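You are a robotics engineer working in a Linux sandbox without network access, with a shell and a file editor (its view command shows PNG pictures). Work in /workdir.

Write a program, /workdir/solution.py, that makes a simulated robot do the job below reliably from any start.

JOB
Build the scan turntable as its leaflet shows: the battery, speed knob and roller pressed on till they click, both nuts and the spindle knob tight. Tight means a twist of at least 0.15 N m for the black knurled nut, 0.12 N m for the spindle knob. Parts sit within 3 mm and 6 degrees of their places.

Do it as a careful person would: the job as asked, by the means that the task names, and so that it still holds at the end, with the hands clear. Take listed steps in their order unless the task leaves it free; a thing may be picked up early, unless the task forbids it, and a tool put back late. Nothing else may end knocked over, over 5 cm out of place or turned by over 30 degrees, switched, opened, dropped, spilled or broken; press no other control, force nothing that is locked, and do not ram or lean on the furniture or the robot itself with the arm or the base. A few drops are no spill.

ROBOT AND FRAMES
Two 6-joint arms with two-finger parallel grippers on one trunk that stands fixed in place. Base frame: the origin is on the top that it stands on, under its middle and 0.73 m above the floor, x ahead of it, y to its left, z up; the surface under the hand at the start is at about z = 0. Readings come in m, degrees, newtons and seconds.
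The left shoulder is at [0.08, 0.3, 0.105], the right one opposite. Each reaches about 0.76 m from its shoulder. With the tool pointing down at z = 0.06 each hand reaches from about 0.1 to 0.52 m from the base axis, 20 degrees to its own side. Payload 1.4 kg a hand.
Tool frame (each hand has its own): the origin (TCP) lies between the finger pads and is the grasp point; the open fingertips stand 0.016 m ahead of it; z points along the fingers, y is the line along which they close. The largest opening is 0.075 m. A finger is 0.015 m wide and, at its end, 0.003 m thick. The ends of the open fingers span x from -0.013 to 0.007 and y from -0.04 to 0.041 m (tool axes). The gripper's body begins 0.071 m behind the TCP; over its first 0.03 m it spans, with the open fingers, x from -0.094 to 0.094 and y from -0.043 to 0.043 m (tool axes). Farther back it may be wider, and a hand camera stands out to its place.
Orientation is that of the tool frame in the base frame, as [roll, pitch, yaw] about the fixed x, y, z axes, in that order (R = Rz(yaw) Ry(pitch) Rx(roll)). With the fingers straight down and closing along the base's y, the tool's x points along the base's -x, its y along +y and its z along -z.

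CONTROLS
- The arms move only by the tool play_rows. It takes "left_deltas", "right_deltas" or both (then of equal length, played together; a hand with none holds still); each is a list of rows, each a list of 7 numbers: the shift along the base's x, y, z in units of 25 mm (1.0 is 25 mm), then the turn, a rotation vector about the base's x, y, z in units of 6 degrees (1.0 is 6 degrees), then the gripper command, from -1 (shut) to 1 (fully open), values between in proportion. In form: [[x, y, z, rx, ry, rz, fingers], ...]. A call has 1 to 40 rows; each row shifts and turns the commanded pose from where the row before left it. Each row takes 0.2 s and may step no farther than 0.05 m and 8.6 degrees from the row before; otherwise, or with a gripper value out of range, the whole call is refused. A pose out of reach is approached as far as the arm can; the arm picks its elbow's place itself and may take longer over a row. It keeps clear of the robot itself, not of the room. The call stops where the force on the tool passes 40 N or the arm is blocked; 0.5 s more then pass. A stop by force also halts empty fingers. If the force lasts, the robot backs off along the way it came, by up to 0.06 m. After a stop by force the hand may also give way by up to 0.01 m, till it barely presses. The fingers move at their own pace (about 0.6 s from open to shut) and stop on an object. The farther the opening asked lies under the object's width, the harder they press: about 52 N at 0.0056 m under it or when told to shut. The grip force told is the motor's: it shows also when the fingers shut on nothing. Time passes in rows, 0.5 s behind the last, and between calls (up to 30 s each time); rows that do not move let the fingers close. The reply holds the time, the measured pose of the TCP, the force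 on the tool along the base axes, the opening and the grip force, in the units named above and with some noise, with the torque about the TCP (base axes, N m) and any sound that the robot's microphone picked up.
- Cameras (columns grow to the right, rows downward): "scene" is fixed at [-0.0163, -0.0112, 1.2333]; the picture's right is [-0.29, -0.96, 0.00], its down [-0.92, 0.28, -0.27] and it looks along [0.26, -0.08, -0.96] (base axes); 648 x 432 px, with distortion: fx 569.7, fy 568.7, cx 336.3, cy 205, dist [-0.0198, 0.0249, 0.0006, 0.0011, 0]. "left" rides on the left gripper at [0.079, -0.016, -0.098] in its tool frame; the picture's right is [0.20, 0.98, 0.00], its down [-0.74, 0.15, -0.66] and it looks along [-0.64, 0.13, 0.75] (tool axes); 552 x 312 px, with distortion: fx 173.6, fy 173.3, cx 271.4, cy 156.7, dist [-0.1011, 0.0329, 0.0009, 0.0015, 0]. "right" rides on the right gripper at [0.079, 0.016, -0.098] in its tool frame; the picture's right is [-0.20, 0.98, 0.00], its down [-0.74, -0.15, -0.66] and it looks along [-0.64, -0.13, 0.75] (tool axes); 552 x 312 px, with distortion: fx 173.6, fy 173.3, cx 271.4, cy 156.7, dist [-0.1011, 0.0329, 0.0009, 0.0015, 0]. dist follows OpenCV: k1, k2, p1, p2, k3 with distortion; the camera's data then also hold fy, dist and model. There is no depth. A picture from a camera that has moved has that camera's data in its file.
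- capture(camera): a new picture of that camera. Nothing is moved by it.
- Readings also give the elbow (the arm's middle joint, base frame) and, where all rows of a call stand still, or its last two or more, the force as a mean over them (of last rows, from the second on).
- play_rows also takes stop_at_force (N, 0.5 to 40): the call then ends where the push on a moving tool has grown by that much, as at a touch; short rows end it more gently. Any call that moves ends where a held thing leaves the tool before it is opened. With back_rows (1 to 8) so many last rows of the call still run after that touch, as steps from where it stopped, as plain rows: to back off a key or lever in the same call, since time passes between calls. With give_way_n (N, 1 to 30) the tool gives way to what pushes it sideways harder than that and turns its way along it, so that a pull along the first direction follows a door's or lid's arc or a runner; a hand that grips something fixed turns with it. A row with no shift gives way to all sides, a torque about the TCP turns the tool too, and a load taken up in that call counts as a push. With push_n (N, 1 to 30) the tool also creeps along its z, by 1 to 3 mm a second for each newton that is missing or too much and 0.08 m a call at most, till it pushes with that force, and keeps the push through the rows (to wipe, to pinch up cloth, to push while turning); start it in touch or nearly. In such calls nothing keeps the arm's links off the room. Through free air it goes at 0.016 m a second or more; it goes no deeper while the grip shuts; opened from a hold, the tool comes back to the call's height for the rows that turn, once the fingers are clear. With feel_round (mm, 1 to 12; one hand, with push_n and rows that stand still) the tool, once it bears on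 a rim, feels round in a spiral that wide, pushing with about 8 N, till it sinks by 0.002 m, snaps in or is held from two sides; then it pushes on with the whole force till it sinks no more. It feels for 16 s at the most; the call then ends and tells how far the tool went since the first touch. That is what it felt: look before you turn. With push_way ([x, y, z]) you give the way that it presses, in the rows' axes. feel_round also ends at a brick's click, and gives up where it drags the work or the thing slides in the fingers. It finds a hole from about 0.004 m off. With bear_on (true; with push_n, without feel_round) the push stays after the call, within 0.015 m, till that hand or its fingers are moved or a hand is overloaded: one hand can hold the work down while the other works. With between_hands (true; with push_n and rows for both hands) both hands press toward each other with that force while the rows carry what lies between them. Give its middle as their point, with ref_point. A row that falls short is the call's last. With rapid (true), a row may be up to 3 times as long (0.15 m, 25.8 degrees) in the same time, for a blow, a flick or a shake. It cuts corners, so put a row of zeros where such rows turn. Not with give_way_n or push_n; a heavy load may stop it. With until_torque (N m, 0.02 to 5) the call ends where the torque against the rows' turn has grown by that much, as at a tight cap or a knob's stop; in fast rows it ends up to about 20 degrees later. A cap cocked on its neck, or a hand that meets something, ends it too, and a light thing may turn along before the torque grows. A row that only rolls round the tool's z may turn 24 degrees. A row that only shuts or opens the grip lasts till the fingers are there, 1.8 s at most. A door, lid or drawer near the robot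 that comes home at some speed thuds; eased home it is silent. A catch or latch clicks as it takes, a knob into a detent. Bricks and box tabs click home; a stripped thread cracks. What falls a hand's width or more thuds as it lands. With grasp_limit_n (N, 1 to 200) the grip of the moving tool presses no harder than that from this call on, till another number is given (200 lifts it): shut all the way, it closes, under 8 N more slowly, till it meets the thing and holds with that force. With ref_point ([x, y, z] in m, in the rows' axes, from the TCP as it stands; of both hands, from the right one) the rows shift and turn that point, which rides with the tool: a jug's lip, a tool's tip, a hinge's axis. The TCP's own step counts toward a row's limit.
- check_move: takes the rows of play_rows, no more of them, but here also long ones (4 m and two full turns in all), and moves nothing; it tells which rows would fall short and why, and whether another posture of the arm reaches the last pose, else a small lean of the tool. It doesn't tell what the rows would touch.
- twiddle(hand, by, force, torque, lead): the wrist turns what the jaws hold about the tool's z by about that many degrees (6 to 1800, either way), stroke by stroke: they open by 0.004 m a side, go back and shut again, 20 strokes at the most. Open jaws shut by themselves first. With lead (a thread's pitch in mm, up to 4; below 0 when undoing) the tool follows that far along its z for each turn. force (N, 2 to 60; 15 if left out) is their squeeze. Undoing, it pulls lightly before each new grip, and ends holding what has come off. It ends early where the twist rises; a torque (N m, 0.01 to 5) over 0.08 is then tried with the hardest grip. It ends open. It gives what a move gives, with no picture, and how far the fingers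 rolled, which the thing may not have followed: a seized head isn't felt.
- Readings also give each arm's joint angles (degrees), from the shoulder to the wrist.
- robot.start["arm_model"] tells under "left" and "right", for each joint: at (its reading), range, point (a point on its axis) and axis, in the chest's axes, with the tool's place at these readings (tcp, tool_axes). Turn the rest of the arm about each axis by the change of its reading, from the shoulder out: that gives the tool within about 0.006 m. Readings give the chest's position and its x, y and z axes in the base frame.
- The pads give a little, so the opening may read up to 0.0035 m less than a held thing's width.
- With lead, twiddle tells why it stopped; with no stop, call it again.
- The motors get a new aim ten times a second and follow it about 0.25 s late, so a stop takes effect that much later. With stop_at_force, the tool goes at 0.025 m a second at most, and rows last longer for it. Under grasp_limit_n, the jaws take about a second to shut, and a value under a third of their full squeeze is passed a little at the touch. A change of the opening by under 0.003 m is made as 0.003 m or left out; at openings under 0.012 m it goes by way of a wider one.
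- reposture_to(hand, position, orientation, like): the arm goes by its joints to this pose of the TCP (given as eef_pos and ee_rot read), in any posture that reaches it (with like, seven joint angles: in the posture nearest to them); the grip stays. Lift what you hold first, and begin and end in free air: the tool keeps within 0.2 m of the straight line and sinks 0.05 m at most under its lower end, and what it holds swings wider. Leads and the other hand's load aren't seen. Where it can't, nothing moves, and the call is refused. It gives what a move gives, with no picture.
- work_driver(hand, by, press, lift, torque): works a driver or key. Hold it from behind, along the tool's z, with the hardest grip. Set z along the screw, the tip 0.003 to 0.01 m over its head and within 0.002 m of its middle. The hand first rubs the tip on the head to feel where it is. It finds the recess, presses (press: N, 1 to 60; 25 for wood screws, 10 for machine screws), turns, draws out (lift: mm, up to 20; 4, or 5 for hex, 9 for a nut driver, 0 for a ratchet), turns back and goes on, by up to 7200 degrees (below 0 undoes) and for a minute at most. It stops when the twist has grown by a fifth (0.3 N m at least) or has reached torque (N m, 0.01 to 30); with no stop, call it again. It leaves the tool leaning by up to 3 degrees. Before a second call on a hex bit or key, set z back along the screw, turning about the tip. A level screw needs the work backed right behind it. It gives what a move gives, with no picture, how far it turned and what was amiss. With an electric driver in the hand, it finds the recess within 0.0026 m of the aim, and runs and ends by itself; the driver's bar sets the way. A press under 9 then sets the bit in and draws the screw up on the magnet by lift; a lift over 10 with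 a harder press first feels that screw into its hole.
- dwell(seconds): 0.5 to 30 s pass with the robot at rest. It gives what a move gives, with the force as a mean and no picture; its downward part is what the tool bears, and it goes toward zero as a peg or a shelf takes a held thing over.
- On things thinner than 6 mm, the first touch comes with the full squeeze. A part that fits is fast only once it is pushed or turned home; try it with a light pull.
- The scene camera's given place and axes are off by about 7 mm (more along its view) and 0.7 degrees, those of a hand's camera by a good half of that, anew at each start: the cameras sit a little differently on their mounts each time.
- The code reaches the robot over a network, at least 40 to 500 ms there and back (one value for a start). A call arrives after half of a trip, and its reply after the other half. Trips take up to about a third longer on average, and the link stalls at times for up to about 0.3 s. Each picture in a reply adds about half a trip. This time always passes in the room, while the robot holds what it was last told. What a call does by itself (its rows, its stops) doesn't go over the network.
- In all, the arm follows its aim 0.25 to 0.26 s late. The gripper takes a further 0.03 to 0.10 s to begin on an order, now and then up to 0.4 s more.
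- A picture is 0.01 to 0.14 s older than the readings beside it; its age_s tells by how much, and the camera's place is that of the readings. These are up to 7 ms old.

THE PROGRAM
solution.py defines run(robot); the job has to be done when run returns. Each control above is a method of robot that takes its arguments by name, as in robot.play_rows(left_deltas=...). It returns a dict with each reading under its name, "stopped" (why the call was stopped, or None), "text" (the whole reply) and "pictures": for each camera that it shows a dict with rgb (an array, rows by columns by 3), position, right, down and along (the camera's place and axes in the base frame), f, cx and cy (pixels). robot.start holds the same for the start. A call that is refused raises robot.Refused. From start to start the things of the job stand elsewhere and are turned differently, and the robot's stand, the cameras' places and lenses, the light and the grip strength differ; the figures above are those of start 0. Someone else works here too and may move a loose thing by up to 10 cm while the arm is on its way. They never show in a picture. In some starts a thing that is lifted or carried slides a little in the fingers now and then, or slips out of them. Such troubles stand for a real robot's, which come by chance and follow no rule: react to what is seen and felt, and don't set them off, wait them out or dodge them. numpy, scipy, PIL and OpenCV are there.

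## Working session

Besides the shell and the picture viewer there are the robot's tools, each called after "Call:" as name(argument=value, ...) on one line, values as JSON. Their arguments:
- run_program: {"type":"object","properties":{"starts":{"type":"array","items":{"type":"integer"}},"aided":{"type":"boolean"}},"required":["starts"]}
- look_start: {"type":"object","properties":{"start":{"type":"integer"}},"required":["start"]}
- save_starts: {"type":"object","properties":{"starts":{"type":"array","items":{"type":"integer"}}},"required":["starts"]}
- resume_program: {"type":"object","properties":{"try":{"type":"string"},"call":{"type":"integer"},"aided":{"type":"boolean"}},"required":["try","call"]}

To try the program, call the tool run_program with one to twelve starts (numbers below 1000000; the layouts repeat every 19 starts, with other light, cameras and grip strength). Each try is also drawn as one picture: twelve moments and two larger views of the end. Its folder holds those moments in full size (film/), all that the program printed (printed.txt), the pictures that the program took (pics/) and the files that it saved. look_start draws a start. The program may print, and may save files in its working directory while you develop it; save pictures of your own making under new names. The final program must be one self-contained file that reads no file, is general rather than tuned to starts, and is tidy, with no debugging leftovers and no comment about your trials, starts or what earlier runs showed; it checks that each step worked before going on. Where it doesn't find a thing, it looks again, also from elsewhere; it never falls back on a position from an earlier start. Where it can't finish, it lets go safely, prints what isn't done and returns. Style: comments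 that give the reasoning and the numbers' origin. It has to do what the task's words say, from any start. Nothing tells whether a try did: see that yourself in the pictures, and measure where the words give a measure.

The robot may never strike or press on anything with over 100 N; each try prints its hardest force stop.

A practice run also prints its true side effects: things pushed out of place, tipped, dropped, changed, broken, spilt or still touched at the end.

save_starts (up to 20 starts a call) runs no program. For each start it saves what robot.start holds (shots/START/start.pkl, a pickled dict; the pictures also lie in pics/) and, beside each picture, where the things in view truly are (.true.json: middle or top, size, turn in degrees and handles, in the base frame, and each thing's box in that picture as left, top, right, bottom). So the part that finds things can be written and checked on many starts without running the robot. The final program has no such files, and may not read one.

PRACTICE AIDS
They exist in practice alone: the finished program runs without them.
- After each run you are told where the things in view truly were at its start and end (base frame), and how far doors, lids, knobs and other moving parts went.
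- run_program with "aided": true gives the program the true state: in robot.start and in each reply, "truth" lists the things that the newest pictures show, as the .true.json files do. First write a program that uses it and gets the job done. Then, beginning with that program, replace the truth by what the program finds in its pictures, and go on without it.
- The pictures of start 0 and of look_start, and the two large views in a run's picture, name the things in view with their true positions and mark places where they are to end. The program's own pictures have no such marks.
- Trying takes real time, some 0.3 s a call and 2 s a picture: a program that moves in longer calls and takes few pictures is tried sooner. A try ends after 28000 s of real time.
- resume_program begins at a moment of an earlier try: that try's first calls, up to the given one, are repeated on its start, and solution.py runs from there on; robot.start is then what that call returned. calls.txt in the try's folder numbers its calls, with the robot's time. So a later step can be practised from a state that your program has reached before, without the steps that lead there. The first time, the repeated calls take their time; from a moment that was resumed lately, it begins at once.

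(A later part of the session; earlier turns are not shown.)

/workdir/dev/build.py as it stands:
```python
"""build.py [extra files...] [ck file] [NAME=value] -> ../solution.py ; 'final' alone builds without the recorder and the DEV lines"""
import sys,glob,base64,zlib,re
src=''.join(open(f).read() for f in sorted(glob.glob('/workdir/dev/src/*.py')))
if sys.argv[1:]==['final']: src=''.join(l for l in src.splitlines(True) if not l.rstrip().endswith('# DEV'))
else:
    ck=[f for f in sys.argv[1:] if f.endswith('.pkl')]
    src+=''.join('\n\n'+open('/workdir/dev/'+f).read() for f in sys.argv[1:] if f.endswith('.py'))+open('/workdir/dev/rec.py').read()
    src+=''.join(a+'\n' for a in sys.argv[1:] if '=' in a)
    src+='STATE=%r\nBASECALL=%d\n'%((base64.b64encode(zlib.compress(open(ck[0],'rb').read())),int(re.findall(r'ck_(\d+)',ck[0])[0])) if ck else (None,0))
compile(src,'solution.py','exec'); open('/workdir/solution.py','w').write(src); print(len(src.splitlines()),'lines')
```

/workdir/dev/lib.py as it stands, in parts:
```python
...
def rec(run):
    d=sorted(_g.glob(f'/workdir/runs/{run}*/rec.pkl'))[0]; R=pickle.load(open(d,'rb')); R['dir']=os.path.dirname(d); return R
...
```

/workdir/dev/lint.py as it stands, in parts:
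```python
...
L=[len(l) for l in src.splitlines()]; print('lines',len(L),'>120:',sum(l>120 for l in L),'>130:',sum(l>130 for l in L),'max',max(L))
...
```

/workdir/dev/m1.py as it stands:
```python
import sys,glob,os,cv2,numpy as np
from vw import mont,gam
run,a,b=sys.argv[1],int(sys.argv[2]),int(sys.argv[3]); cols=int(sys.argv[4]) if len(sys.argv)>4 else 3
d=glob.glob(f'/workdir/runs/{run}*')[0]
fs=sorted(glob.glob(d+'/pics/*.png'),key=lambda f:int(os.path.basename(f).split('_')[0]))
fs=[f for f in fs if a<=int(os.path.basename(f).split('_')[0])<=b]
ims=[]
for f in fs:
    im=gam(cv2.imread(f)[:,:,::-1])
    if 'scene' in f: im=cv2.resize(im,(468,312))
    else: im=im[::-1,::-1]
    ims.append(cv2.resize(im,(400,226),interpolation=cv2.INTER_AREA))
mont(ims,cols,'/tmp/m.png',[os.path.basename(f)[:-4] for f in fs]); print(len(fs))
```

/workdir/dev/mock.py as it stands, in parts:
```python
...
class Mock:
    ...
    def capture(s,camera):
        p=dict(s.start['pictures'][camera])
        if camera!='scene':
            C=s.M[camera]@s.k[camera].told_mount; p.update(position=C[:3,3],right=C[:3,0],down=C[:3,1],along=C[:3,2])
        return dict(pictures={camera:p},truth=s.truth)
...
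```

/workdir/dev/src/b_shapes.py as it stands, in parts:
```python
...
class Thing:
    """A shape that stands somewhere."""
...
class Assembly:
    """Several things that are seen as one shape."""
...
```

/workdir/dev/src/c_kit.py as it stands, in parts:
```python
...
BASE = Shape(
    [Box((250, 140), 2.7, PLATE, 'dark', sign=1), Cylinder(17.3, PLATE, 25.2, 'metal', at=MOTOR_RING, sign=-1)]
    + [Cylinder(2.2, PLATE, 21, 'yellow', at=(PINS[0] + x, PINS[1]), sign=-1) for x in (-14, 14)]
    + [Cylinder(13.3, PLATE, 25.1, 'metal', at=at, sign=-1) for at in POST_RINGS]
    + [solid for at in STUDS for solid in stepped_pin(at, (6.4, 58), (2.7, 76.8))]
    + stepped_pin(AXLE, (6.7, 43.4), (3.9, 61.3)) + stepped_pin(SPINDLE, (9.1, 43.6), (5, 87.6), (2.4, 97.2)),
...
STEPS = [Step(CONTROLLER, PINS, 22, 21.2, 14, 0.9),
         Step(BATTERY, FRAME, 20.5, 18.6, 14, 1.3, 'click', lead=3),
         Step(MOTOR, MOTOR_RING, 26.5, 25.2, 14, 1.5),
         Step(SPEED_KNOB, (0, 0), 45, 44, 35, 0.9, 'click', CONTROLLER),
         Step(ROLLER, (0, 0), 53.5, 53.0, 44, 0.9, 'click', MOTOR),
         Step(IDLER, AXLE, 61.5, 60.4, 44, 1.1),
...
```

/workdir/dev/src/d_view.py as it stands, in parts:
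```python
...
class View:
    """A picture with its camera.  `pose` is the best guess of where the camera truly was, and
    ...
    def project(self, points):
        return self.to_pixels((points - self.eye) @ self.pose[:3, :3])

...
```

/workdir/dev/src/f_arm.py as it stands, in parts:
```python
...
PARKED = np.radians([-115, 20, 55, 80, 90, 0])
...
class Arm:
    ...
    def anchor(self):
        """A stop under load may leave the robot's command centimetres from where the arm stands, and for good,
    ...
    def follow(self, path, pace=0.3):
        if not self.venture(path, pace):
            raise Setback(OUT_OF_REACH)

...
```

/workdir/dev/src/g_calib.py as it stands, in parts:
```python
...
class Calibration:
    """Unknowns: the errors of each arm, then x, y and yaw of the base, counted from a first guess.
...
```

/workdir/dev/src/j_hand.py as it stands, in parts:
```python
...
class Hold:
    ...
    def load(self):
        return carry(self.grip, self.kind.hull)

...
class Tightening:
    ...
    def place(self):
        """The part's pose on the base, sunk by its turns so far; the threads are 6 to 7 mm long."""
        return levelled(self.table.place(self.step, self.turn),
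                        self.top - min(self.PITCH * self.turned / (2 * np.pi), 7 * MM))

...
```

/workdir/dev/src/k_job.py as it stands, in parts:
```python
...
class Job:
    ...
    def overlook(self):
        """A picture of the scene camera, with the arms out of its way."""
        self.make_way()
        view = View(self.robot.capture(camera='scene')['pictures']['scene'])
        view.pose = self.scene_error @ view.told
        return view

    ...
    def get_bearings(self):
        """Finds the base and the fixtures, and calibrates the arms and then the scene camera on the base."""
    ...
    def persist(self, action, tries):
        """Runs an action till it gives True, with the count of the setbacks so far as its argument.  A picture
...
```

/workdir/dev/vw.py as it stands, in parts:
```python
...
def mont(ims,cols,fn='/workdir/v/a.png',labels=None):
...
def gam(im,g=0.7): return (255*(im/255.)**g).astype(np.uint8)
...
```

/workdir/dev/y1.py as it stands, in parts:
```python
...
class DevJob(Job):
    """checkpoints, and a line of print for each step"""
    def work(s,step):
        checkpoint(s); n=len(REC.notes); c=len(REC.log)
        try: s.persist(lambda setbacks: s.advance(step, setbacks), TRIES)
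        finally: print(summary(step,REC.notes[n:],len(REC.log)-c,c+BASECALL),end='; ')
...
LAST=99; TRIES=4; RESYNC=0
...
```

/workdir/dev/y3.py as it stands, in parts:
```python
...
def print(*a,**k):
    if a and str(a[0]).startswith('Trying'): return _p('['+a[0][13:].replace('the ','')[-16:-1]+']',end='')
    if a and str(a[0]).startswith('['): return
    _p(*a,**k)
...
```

```bash
cd /workdir/dev; cat > y12.py <<'E'
DONE=12
def run(robot):
    robot.start=dict(robot.start); robot.start['pictures']={s:robot.capture(camera=s)['pictures'][s] for s in('left','right')}
    j=DevJob(robot); j.done=DONE
    for st in STEPS[:DONE]: j.table.fitted.append(Thing(st.kind,j.table.place(st)))
    sight=Calibration.sight
    Calibration.sight=lambda s,v,shape,joints: sight(s,v,Assembly(j.table.fitted) if shape is BASE else shape,joints)
    for a in j.arms: a.anchor(); a.follow(PARKED)
    j.persist(lambda setbacks: j.get_bearings() or True, 3)
    for st in STEPS[DONE:LAST]: j.work(st)
    j.overlook()
E
python lint.py; python build.py y1.py y12.py TRIES=8 LAST=13
```

```text
once: ['checkpoint', 'persistent_id', 'persistent_load', 'restore']
attrs never read: []
unused in edges {'eye'}
unused in persistent_id {'s'}
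unused in persistent_load {'s'}
undefined: set()
lines 2804 >120: 18 >130: 16 max 211
991 note('end', end=end, facing=facing, std=sample(scan.tones[..., 0], pixels).std())  # DEV
1002 note('collar', upright=upright, turned=turned)  # DEV
1121 self.force = value('wrist_force')  # DEV
1305 note('land', miss=miss, drift=drift, bend=self.bend(self.joints))  # DEV
1499 note('find_base', fits=[(f.match, f.pose) for f in fits])  # DEV
1617 note('stock', cam=view.pose, loose=[(t.shape, t.pose, t.worth) for t in self.loose], clutter=[c.mean(0) for c in self.clutter])  # DEV
1628 note('ident2', kind=thing.shape, match=fit.match, pose=fit.pose, guess=thing.pose, cam=view.pose, tool=view.arm.tool, w=view.arm.opening)  # DEV
1643 note('ident', was=thing.shape, worth=thing.worth, kind=kind, score=score, match=fit.match, pose=fit.pose, guess=thing.pose, cam=view.pose, tool=view.a
1753 note('base', cam=view.pose, tool=view.arm.tool, w=view.arm.opening, pose=fit.pose, match=fit.match, count=fit.count, fitted=[(t.shape, t.pose) for t i
1998 note('held', kind=self.kind, cam=view.pose, tool=tool, w=self.arm.opening, pose=stayed.pose, slid=slid.pose, guess=guess, m0=stayed.match, match=slid.
2086 note('peck', spot=spot, at=self.where(), h=self.height, F=self.arm.force, up=miss[2], depth=depth, drift=self.drift)  # DEV
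2125 note('sink', at=self.where(), h=self.height, F=self.arm.force, up=self.arm.held_up, rocks=rocks)  # DEV
2131 note('press', at=self.where(), h=self.height, F=self.arm.force, up=self.arm.held_up, snap=self.clicked)  # DEV
2162 note('square', off=off, at=self.where())  # DEV
2199 note('swing', swing=swing, first=self.first_swing)  # DEV
2217 note('rock', at=self.where(), h=self.height, F=self.arm.force, up=self.arm.held_up, rocks=0)  # DEV
2292 note('stroke', stop=stop, T=arm.torque[2], F=arm.force, reached=self.angle, at=(inverse(self.base @ self.table.place(self.step)) @ self.hold.thing.pos
2375 if lack > 3 * MM or plumb < 1: say('route lacks', round(lack * 1e3), plumb)  # DEV
2456 note('scene', match=after.match, m0=before.match, pose=after.pose, first=before.pose, base=table.base)  # DEV
2470 note('peer', kind=kind, cam=view.pose, tool=view.arm.tool, w=view.arm.opening, lead=lead)  # DEV
2478 note('found', kind=kind, pose=part.pose, gain=part.gain, quality=part.quality, known=[(t.shape, t.pose) for t in known])  # DEV
2527 note('low', kind=kind, cam=view.pose, tool=arm.tool, w=arm.opening, pose=fit.pose, guess=part.pose, match=fit.match)  # DEV
2605 note('inspect', kind=step.kind, cam=view.pose, tool=view.arm.tool, w=view.arm.opening, pose=seated.pose, off=gap(free.pose, place(base)), match=seated
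2694 note('setback', text=str(setback), tb=traceback.format_exc())  # DEV
2711 note('move', kind=step.kind, arm=move.arm.side, cost=move.cost, target=move.target, grip=move.grip, pose=move.part.pose)  # DEV
2754 say(robot.start['stopped']); arm=mk('right')
2756 g=gap(arm.tool,arm.sent); say(t,arm.tool[:3,3]*1e3,'miss',g[:3]*1e3,np.degrees(g[3:]),'F',arm.force,arm.adrift,'w',arm.opening)
2757 show('start'); say(robot.start['text'][:900].replace('\n',' | '))
2762 # ===== DEV ONLY =====
2763 import pickle, time, traceback, base64, zlib
2766 def __init__(s,robot): s._r=robot; s.start=robot.start; s.Refused=robot.Refused; s.log=[]; s.truth=robot.start.get('truth'); s.notes=[]; s.t=0
2774 s.log.append((name,kw,q,time.time()-t0)); s.truth=r.get('truth') or s.truth; s.t=r.get('time_s',s.t)
2777 def dump(s): pickle.dump(dict(start=s.start,log=s.log,notes=s.notes),open('rec.pkl','wb'))
2783 def note(tag,**kw): REC.notes.append(dict(tag=tag,call=len(REC.log),**{k:_plain(v) for k,v in kw.items()}))
2784 def say(*a): print('[%d %.0f]'%(len(REC.log),REC.t),*a)
2796 class P(pickle.Pickler):
2800 class U(pickle.Unpickler):
2837 lines
```

Call:
resume_program(try="055_start439", call=503)

```text
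start 439: the program ran to its end; ended at 1909 s after 316 calls; force stops 0; side effects: none; picture: runs/060_start439/film.png
truly, at the start (base frame, m): turntable base middle [0.407, -0.095, 0.048], turned -90.0 degrees; speed controller middle [0.336, 0.227, 0.016], turned 17.0 degrees; can motor middle [0.51, -0.185, 0.02], turned -131.0 degrees; idler wheel middle [0.564, 0.163, 0.006], turned -167.0 degrees; drum wheel middle [0.421, 0.149, 0.011], turned -90.0 degrees; ball post middle [0.32, 0.079, 0.026], turned -107.0 degrees; ball post middle [0.191, -0.306, 0.026], turned 132.0 degrees; motor bridge middle [0.142, 0.015, 0.005], turned -13.0 degrees; scan platter middle [0.446, -0.308, 0.011], turned -85.0 degrees; marker peg middle [0.293, -0.233, 0.022], turned -22.0 degrees; marker peg middle [0.37, 0.067, 0.022], turned 81.0 degrees; marker peg middle [0.294, -0.174, 0.022], turned 53.0 degrees; battery pack middle [0.636, 0.218, 0.01], turned 94.0 degrees; speed knob middle [0.199, 0.002, 0.008], turned -26.0 degrees; drive roller middle [0.202, -0.068, 0.007], turned -123.0 degrees; black knurled nut middle [0.213, -0.402, 0.008], turned -31.0 degrees
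truly, at the end (base frame, m): turntable base middle [0.407, -0.095, 0.048], turned -90.0 degrees; speed controller middle [0.373, -0.008, 0.03], turned -90.0 degrees; can motor middle [0.407, -0.067, 0.034], turned -86.0 degrees; idler wheel middle [0.407, -0.097, 0.05], turned 179.0 degrees; drum wheel middle [0.407, -0.147, 0.055], turned -106.0 degrees; ball post middle [0.407, -0.196, 0.04], turned -61.0 degrees; ball post middle [0.449, -0.124, 0.04], turned 22.0 degrees; ball post middle [0.366, -0.124, 0.04], turned -63.0 degrees; motor bridge middle [0.408, -0.067, 0.063], turned -90.0 degrees; scan platter middle [0.446, -0.308, 0.011], turned -85.0 degrees; marker peg middle [0.293, -0.233, 0.022], turned -22.0 degrees; marker peg middle [0.37, 0.067, 0.022], turned 81.0 degrees; marker peg middle [0.294, -0.174, 0.022], turned 53.0 degrees; battery pack middle [0.445, -0.007, 0.024], turned 91.0 degrees; speed knob middle [0.373, -0.008, 0.043], turned -42.0 degrees; black knurled nut middle [0.364, -0.066, 0.076], turned 16.0 degrees
Trying anew: the nut stands on its head.
Trying anew: stopped in row 5 (right hand): the held thing left the tool; the commanded pose is now the measured one.
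62 nut rlrrr p3 s19 T0.29; wall 460 calls 316 sim 1909
```

```bash
cd /workdir/dev; python t100.py 060 60 400 base stroke land peck peer ident held | cut -c1-170 | head -60; python - <<'E'
from lib import *
R=rec('060')
print([(n['call'],round(n['upright'],2),round(n['turned'],2)) for n in R['notes'] if n['tag']=='collar'])
print([(i+1,l[2] if isinstance(l[2],tuple) else l[2]['stopped']) for i,l in enumerate(R['log']) if l[0]=='reposture_to'])
E
python m1.py 060 0 99999 6 >/dev/null; ls ../runs/060_start439/pics/*.png | wc -l
```

```text
64 MOVE nut right 2.81 [352.8, 154.6, 0.0] lean 0 toolz [ 0.2   0.35 -0.91] None
73 low nut 0.74 [352.8, 155.7, -0.5] [353.0, 155.3, -1.0] 0
73 SETBACK the nut stands on its head
80 MOVE nut left 15.39 [352.8, 155.7, -0.5] lean 0 toolz [ 0.    0.64 -0.77] [318.0, 62.4, 10.9]
87 low nut 0.82 [351.6, 154.4, -2.1] [351.7, 154.1, -0.8] 0
112 found nut 0.54 0.86 [318.2, 79.4, 10.7] 90
115 MOVE nut right 5.74 [318.2, 79.4, 10.7] lean 90 toolz [-0.79  0.   -0.62] [181.8, 104.0, 1.8]
117 ident2 nut 0.98 [319.1, 81.6, 11.3] [318.2, 79.4, 10.7] 91
120 low nut 0.84 [320.1, 80.6, 12.1] [319.1, 81.6, 11.3] 91
142 found nut 0.07 0.95 [184.0, 103.5, -0.9] 1
144 MOVE nut right 3.1 [184.0, 103.5, -0.9] lean 1 toolz [ 0.3   0.08 -0.95] None
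150 low nut 0.91 [184.5, 103.1, 1.6] [184.7, 103.9, 0.4] 0
156 SETBACK stopped in row 5 (right hand): the held thing left the tool; the commanded pose is now the measured one
171 found nut 0.33 0.95 [186.0, 100.1, -1.6] 0
173 MOVE nut right 3.57 [186.0, 100.1, -1.6] lean 0 toolz [-0.08  0.3  -0.95] None
180 low nut 0.93 [187.1, 100.3, 1.6] [185.9, 100.9, 0.4] 0
[(73, np.float64(0.74), np.float64(0.85)), (150, np.float64(0.92), np.float64(0.66)), (180, np.float64(0.93), np.float64(0.69))]
[(3, None), (5, None), (156, None)]
75
```

View /workdir/runs/060_start439/film.png

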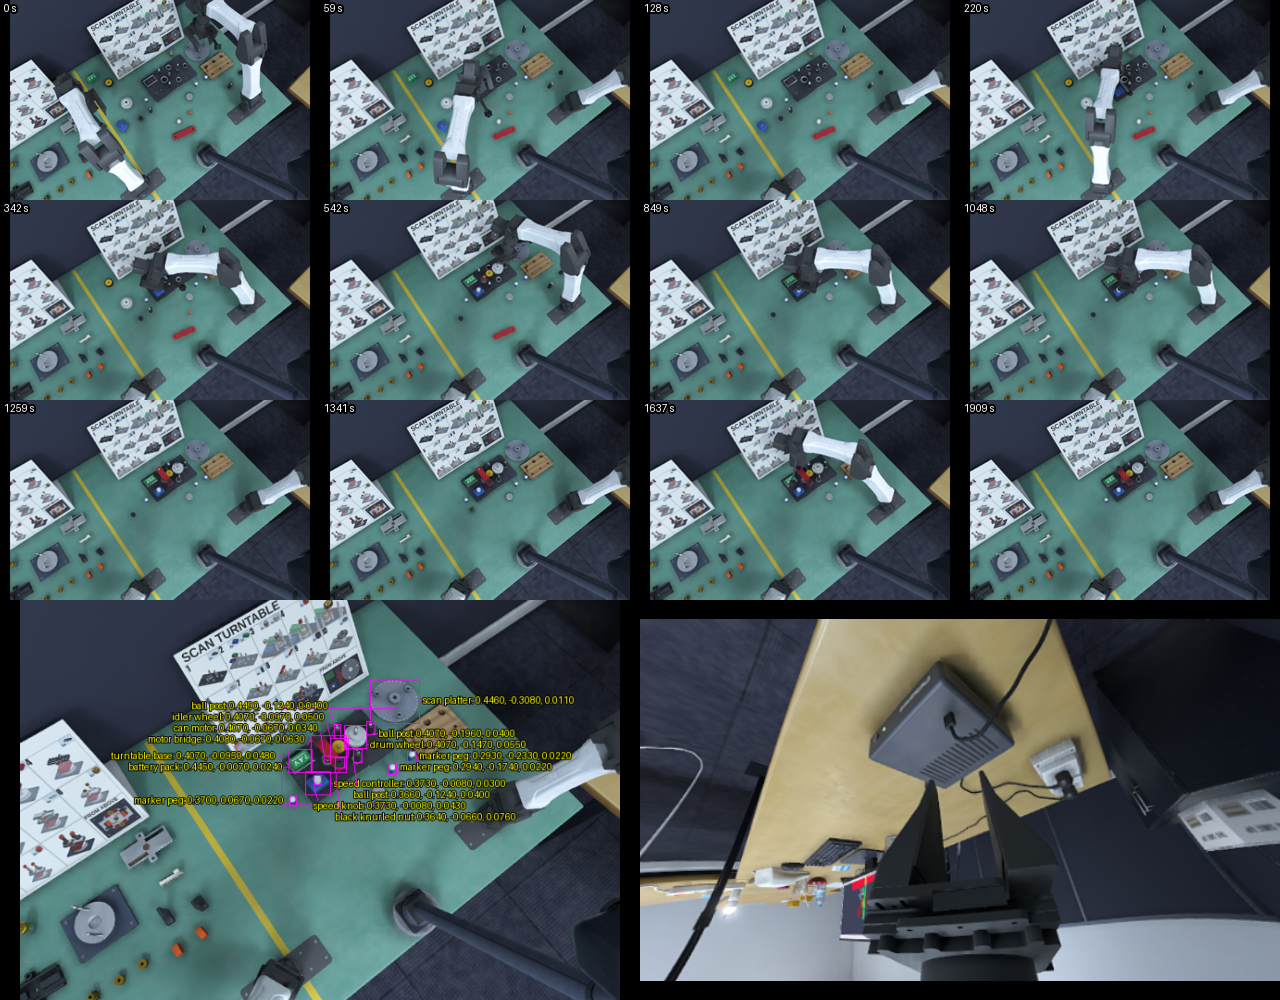

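```bash
cd /workdir/dev; cat > t125.py <<'E'
from lib import *
ims=[];L=[]
for i in 0,70,165,243,276,300,326,357,383,399:
    f=f'/workdir/runs/055_start439/pics/{i:03d}_scene.json'; p=json.load(open(f)); p['rgb']=cv2.imread(f[:-4]+'png')[:,:,::-1]; v=View(p)
    u=v.project(np.array([[.355,.16,.008]]))[0].astype(int); im=gam(p['rgb'])[u[1]-45:u[1]+45,u[0]-45:u[0]+45]
    ims.append(cv2.resize(im,None,fx=3,fy=3,interpolation=cv2.INTER_CUBIC)); L.append(i)
mont(ims,5,'/tmp/z.png',L)
E
python t125.py; python m1.py 055_start439 355 402 4; python build.py y1.py TRIES=12; timeout 400 python mock.py 3 9 2>&1 | tail -6 | cut -c1-400; python build.py final; python lint.py
```

```text
15
2823 lines
Trying anew: the nut is not where it was seen.
Trying anew: the nut is not where it was seen.
Trying anew: the nut is not where it was seen.
Trying anew: the nut is not where it was seen.
325 nut rrrlrlrllr p0; GAVE UP
wall 89 calls 560 sim 0
2721 lines
once: []
attrs never read: []
unused in edges {'eye'}
undefined: set()
lines 2721 >120: 0 >130: 0 max 120
```

View /tmp/z.png

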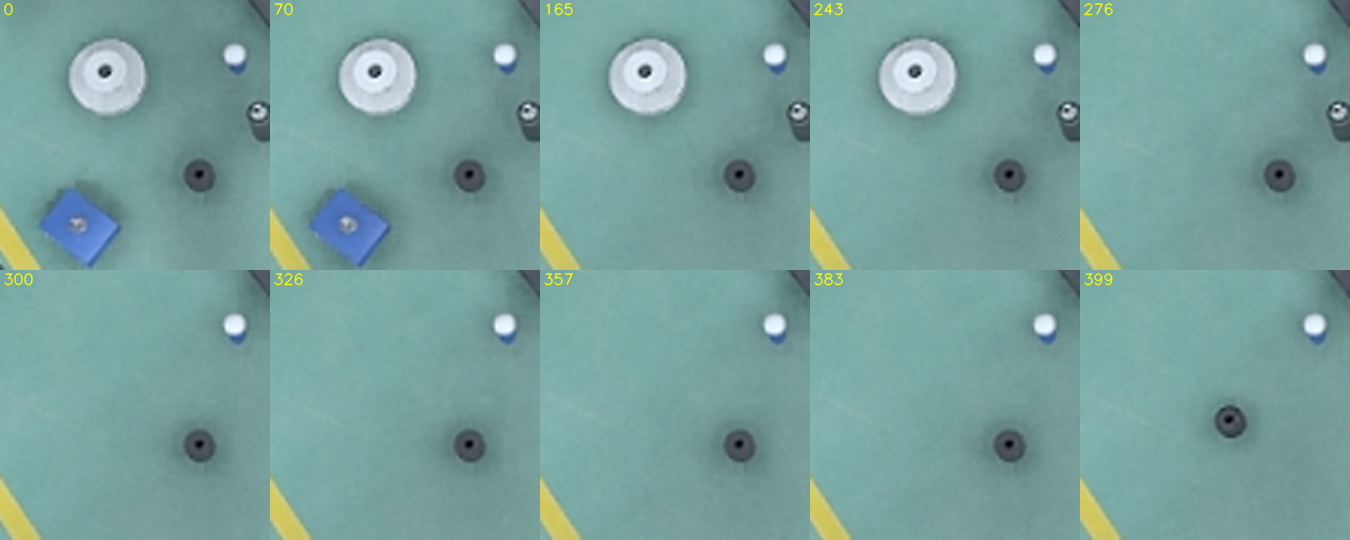

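View /tmp/m.png

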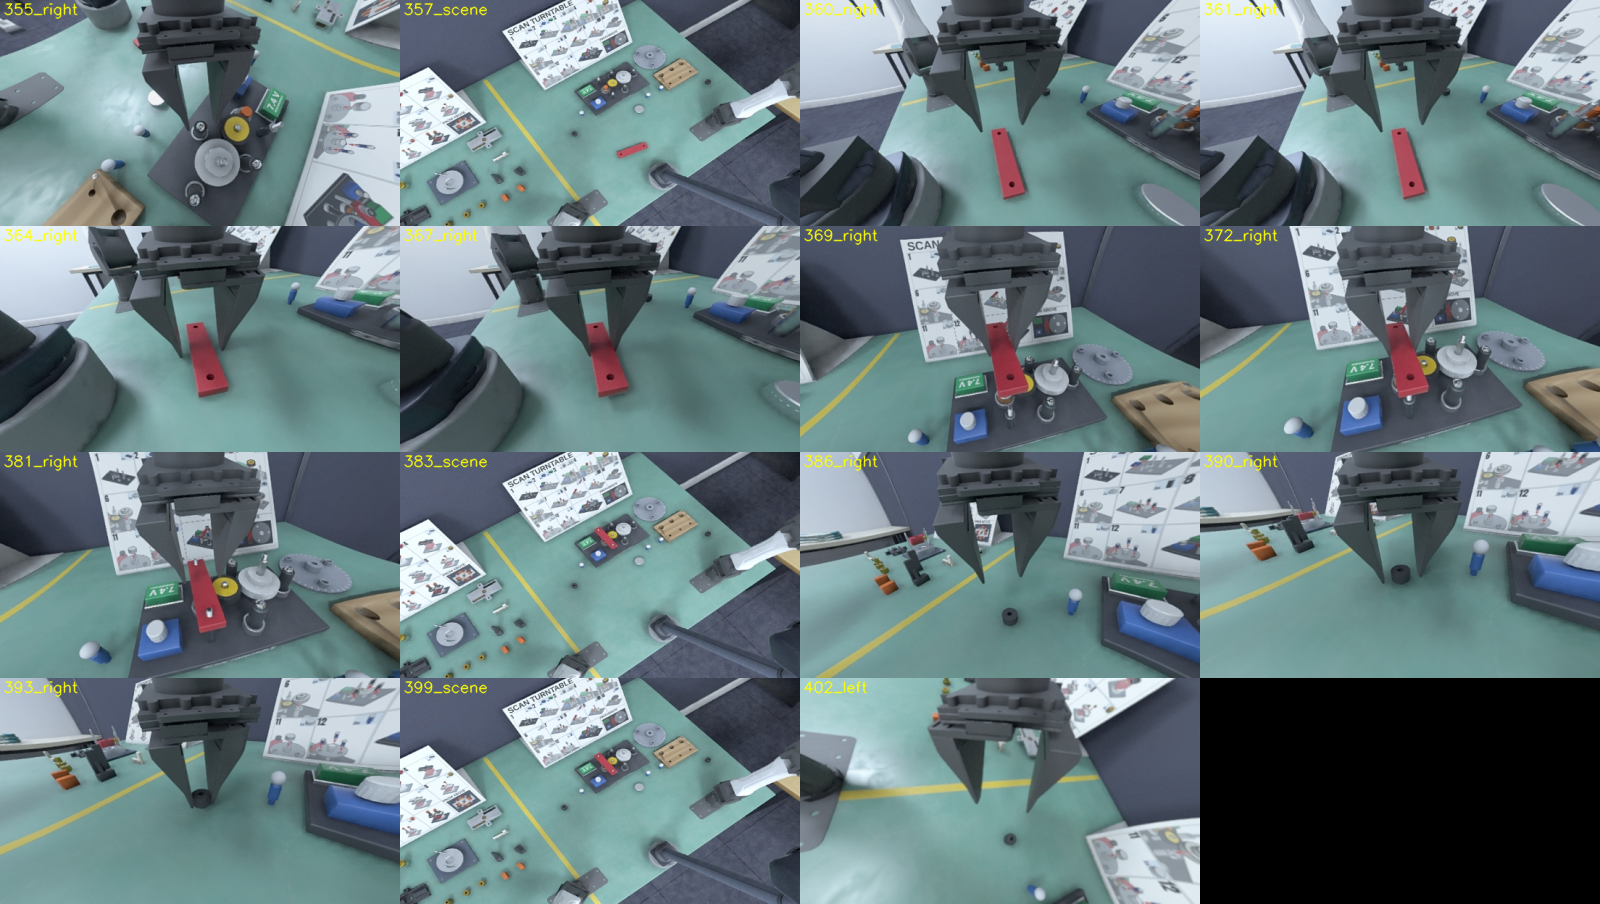

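```bash
cd /workdir/dev; cut -c1-230 mock.py
```

```text
"""kinematic stand-in with perfect sight, to catch crashes and planning gaps before a real run"""
import os; os.environ['OMP_NUM_THREADS']='1'; os.environ['OPENBLAS_NUM_THREADS']='1'
import sys,pickle,json,glob,numpy as np
sys.path.insert(0,'/workdir'); import importlib; S=importlib.import_module('solution')
class F:
    def __init__(s,view,shape,guess,doubt,*a,**k): s.pose,s.doubt,s.match,s.count=guess,doubt,.9,100
S.platter_fit=lambda v,s,g,o:F(v,s,g,None); S.Fit=S.search_fit=F; S.Calibration.learn=lambda s,v:True; S.checkpoint=lambda o:0
def _stock(s,view):
    s.overview=type('O',(),dict(is_bare=lambda *a:True))()
    if not hasattr(s,'once'): s.once=1; s.loose=[S.Sighting(S.TNAME[t['name']],S.standing(*t['centre'][:2],np.radians(t['yaw']))) for t in M.truth if t['name'] in S.TNAME]
def _exam(s,view,c):
    for t in s.loose: t.worth,t.doubt=1.5,np.eye(6)
S.Table.leads=lambda *a:[]; S.Table.blind_spots=lambda s:[]; S.Table.take_stock=_stock; S.Table.examine=_exam; S.find_base=lambda *a:[S.standing(*b['centre'][:2],np.radians(b['yaw'])) for b in M.truth if 'base' in b['name']][0]
S.Table.chart=lambda s,v:setattr(s,'fixtures',S.MAST.pieces+S.find_leaflets(v,s.base))
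G=dict(w=0,ins=None,turn=0)
def wrap(cls,name,before):
    f=getattr(cls,name)
    def g(s,*a,**k): before(s,*a); return f(s,*a,**k)
    setattr(cls,name,g)
def on_pick(s,move):
    G.update(w=move.width-.002,ins=None,turn=0); M.truth[:]=[t for t in M.truth if np.hypot(*(np.array(t['centre'][:2])-move.part.pose[:2,3]))>.01]
wrap(S.Job,'pick',on_pick); wrap(S.Insertion,'run',lambda s,*a:G.update(ins=s,n=0)); wrap(S.Insertion,'peck',lambda s,*a:G.update(n=G['n']+1)); wrap(S.Job,'let_go',lambda s:G.update(ins=None)); wrap(S.Job,'tighten',lambda s:G.upda
class Mock:
    Refused=ValueError
    def __init__(s,st):
        s.start=pickle.load(open(f'/workdir/shots/{st}/start.pkl','rb')); s.truth=[]
        for f in sorted(glob.glob(f'/workdir/shots/{st}/pics/*.true.json'))[::-1]: s.truth+=[t for t in json.load(open(f))['things'] if not any(t['centre']==u['centre'] for u in s.truth)]
        b=[t for t in s.truth if 'base' in t['name']][0]; s.r=dict(s.start); s.start['truth']=[]
        for n,k in S.TNAME.items():   # the lists are cut at 16: put what is missing on free spots
            for _ in range(sum(st.kind is k for st in S.STEPS)-sum(t['name']==n for t in s.truth)):
                p=max(([x,y] for x in np.arange(.15,.45,.03) for y in np.arange(-.5,.2,.03)),key=lambda p:min(np.hypot(p[0]-t['centre'][0],p[1]-t['centre'][1])-max(t['size'][:2])*.6 for t in s.truth))
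                s.truth.append(dict(name=n,centre=p+[0],yaw=0,tilt=0,foot_top_z=[0,.02],size=[.02]*3))
        s.k={d:S.Arm(s,d) for d in('left','right')}; s.T={d:a.tool for d,a in s.k.items()}
    def play_rows(s,**kw):
        s.r['heard']=None; s.r['stopped']=None
        for d in s.T:
            if d+'_deltas' not in kw: continue
            for row in kw[d+'_deltas']:
                st=np.array(row[:6])*np.repeat([.025,6*S.DEG],3); assert S.length(st[:3])<=.05 and S.length(st[3:])<=8.6*S.DEG,row
                s.T[d]=S.nudged(s.T[d],st); s.r[d+'_opening']=max(G['w'],(row[6]+1)/2*.075)
                if row[6]==-1 and 'until_torque' in kw:
                    G['turn']-=st[5]
                    if G['turn']>38: s.r['stopped']='torque grew'; break
            T=s.T[d]; I=G['ins']; f=0
            if I:
                floor=I.step.rim if G['n']<3 else I.step.rim-.003 if I.step.finish=='screw' and not G['turn'] else I.step.seat
                pen=max(0,floor-(T@I.hold.grip)[2,3]); T=S.raised(T,pen); f=pen*600
                if f>16: s.r['heard']='snap'
            s.r[d+'_wrist_force']=[0,0,f]; s.r[d+'_ft_torque']=[0,0,.05+.5*(G['turn']>38 and 'until_torque' not in kw)]
            if s.r['stopped']: s.T[d]=T
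            s.r[d+'_eef_pos']=T[:3,3]; s.r[d+'_ee_rot']=S.Rotation.from_matrix(T[:3,:3]).as_euler('xyz',degrees=True); s.r[d+'_joint angles']=np.insert(np.degrees(s.k[d].motors.inverse(T)),2,0); s.__dict__.setdefault('M',{})[d]=T
        return dict(s.r,pictures={})
    def check_move(s,**k): return dict(text='')
    def capture(s,camera):
        p=dict(s.start['pictures'][camera])
        if camera!='scene':
            C=s.M[camera]@s.k[camera].told_mount; p.update(position=C[:3,3],right=C[:3,0],down=C[:3,1],along=C[:3,2])
        return dict(pictures={camera:p},truth=s.truth)
if __name__=='__main__':
    os.chdir('/tmp'); S.SLACK=S.SLACK*0
    for st in sys.argv[1:]: print('== start',st); M=Mock(int(st)); S.run(M)
```

```bash
cd /workdir/dev; python build.py final; python lint.py; wc -l /workdir/solution.py; cp /workdir/solution.py /workdir/dev/final_061.py; grep -n "DEV\|truth" /workdir/solution.py | head
```

```text
2721 lines
once: []
attrs never read: []
unused in edges {'eye'}
undefined: set()
lines 2721 >120: 0 >130: 0 max 120
2721 /workdir/solution.py
```

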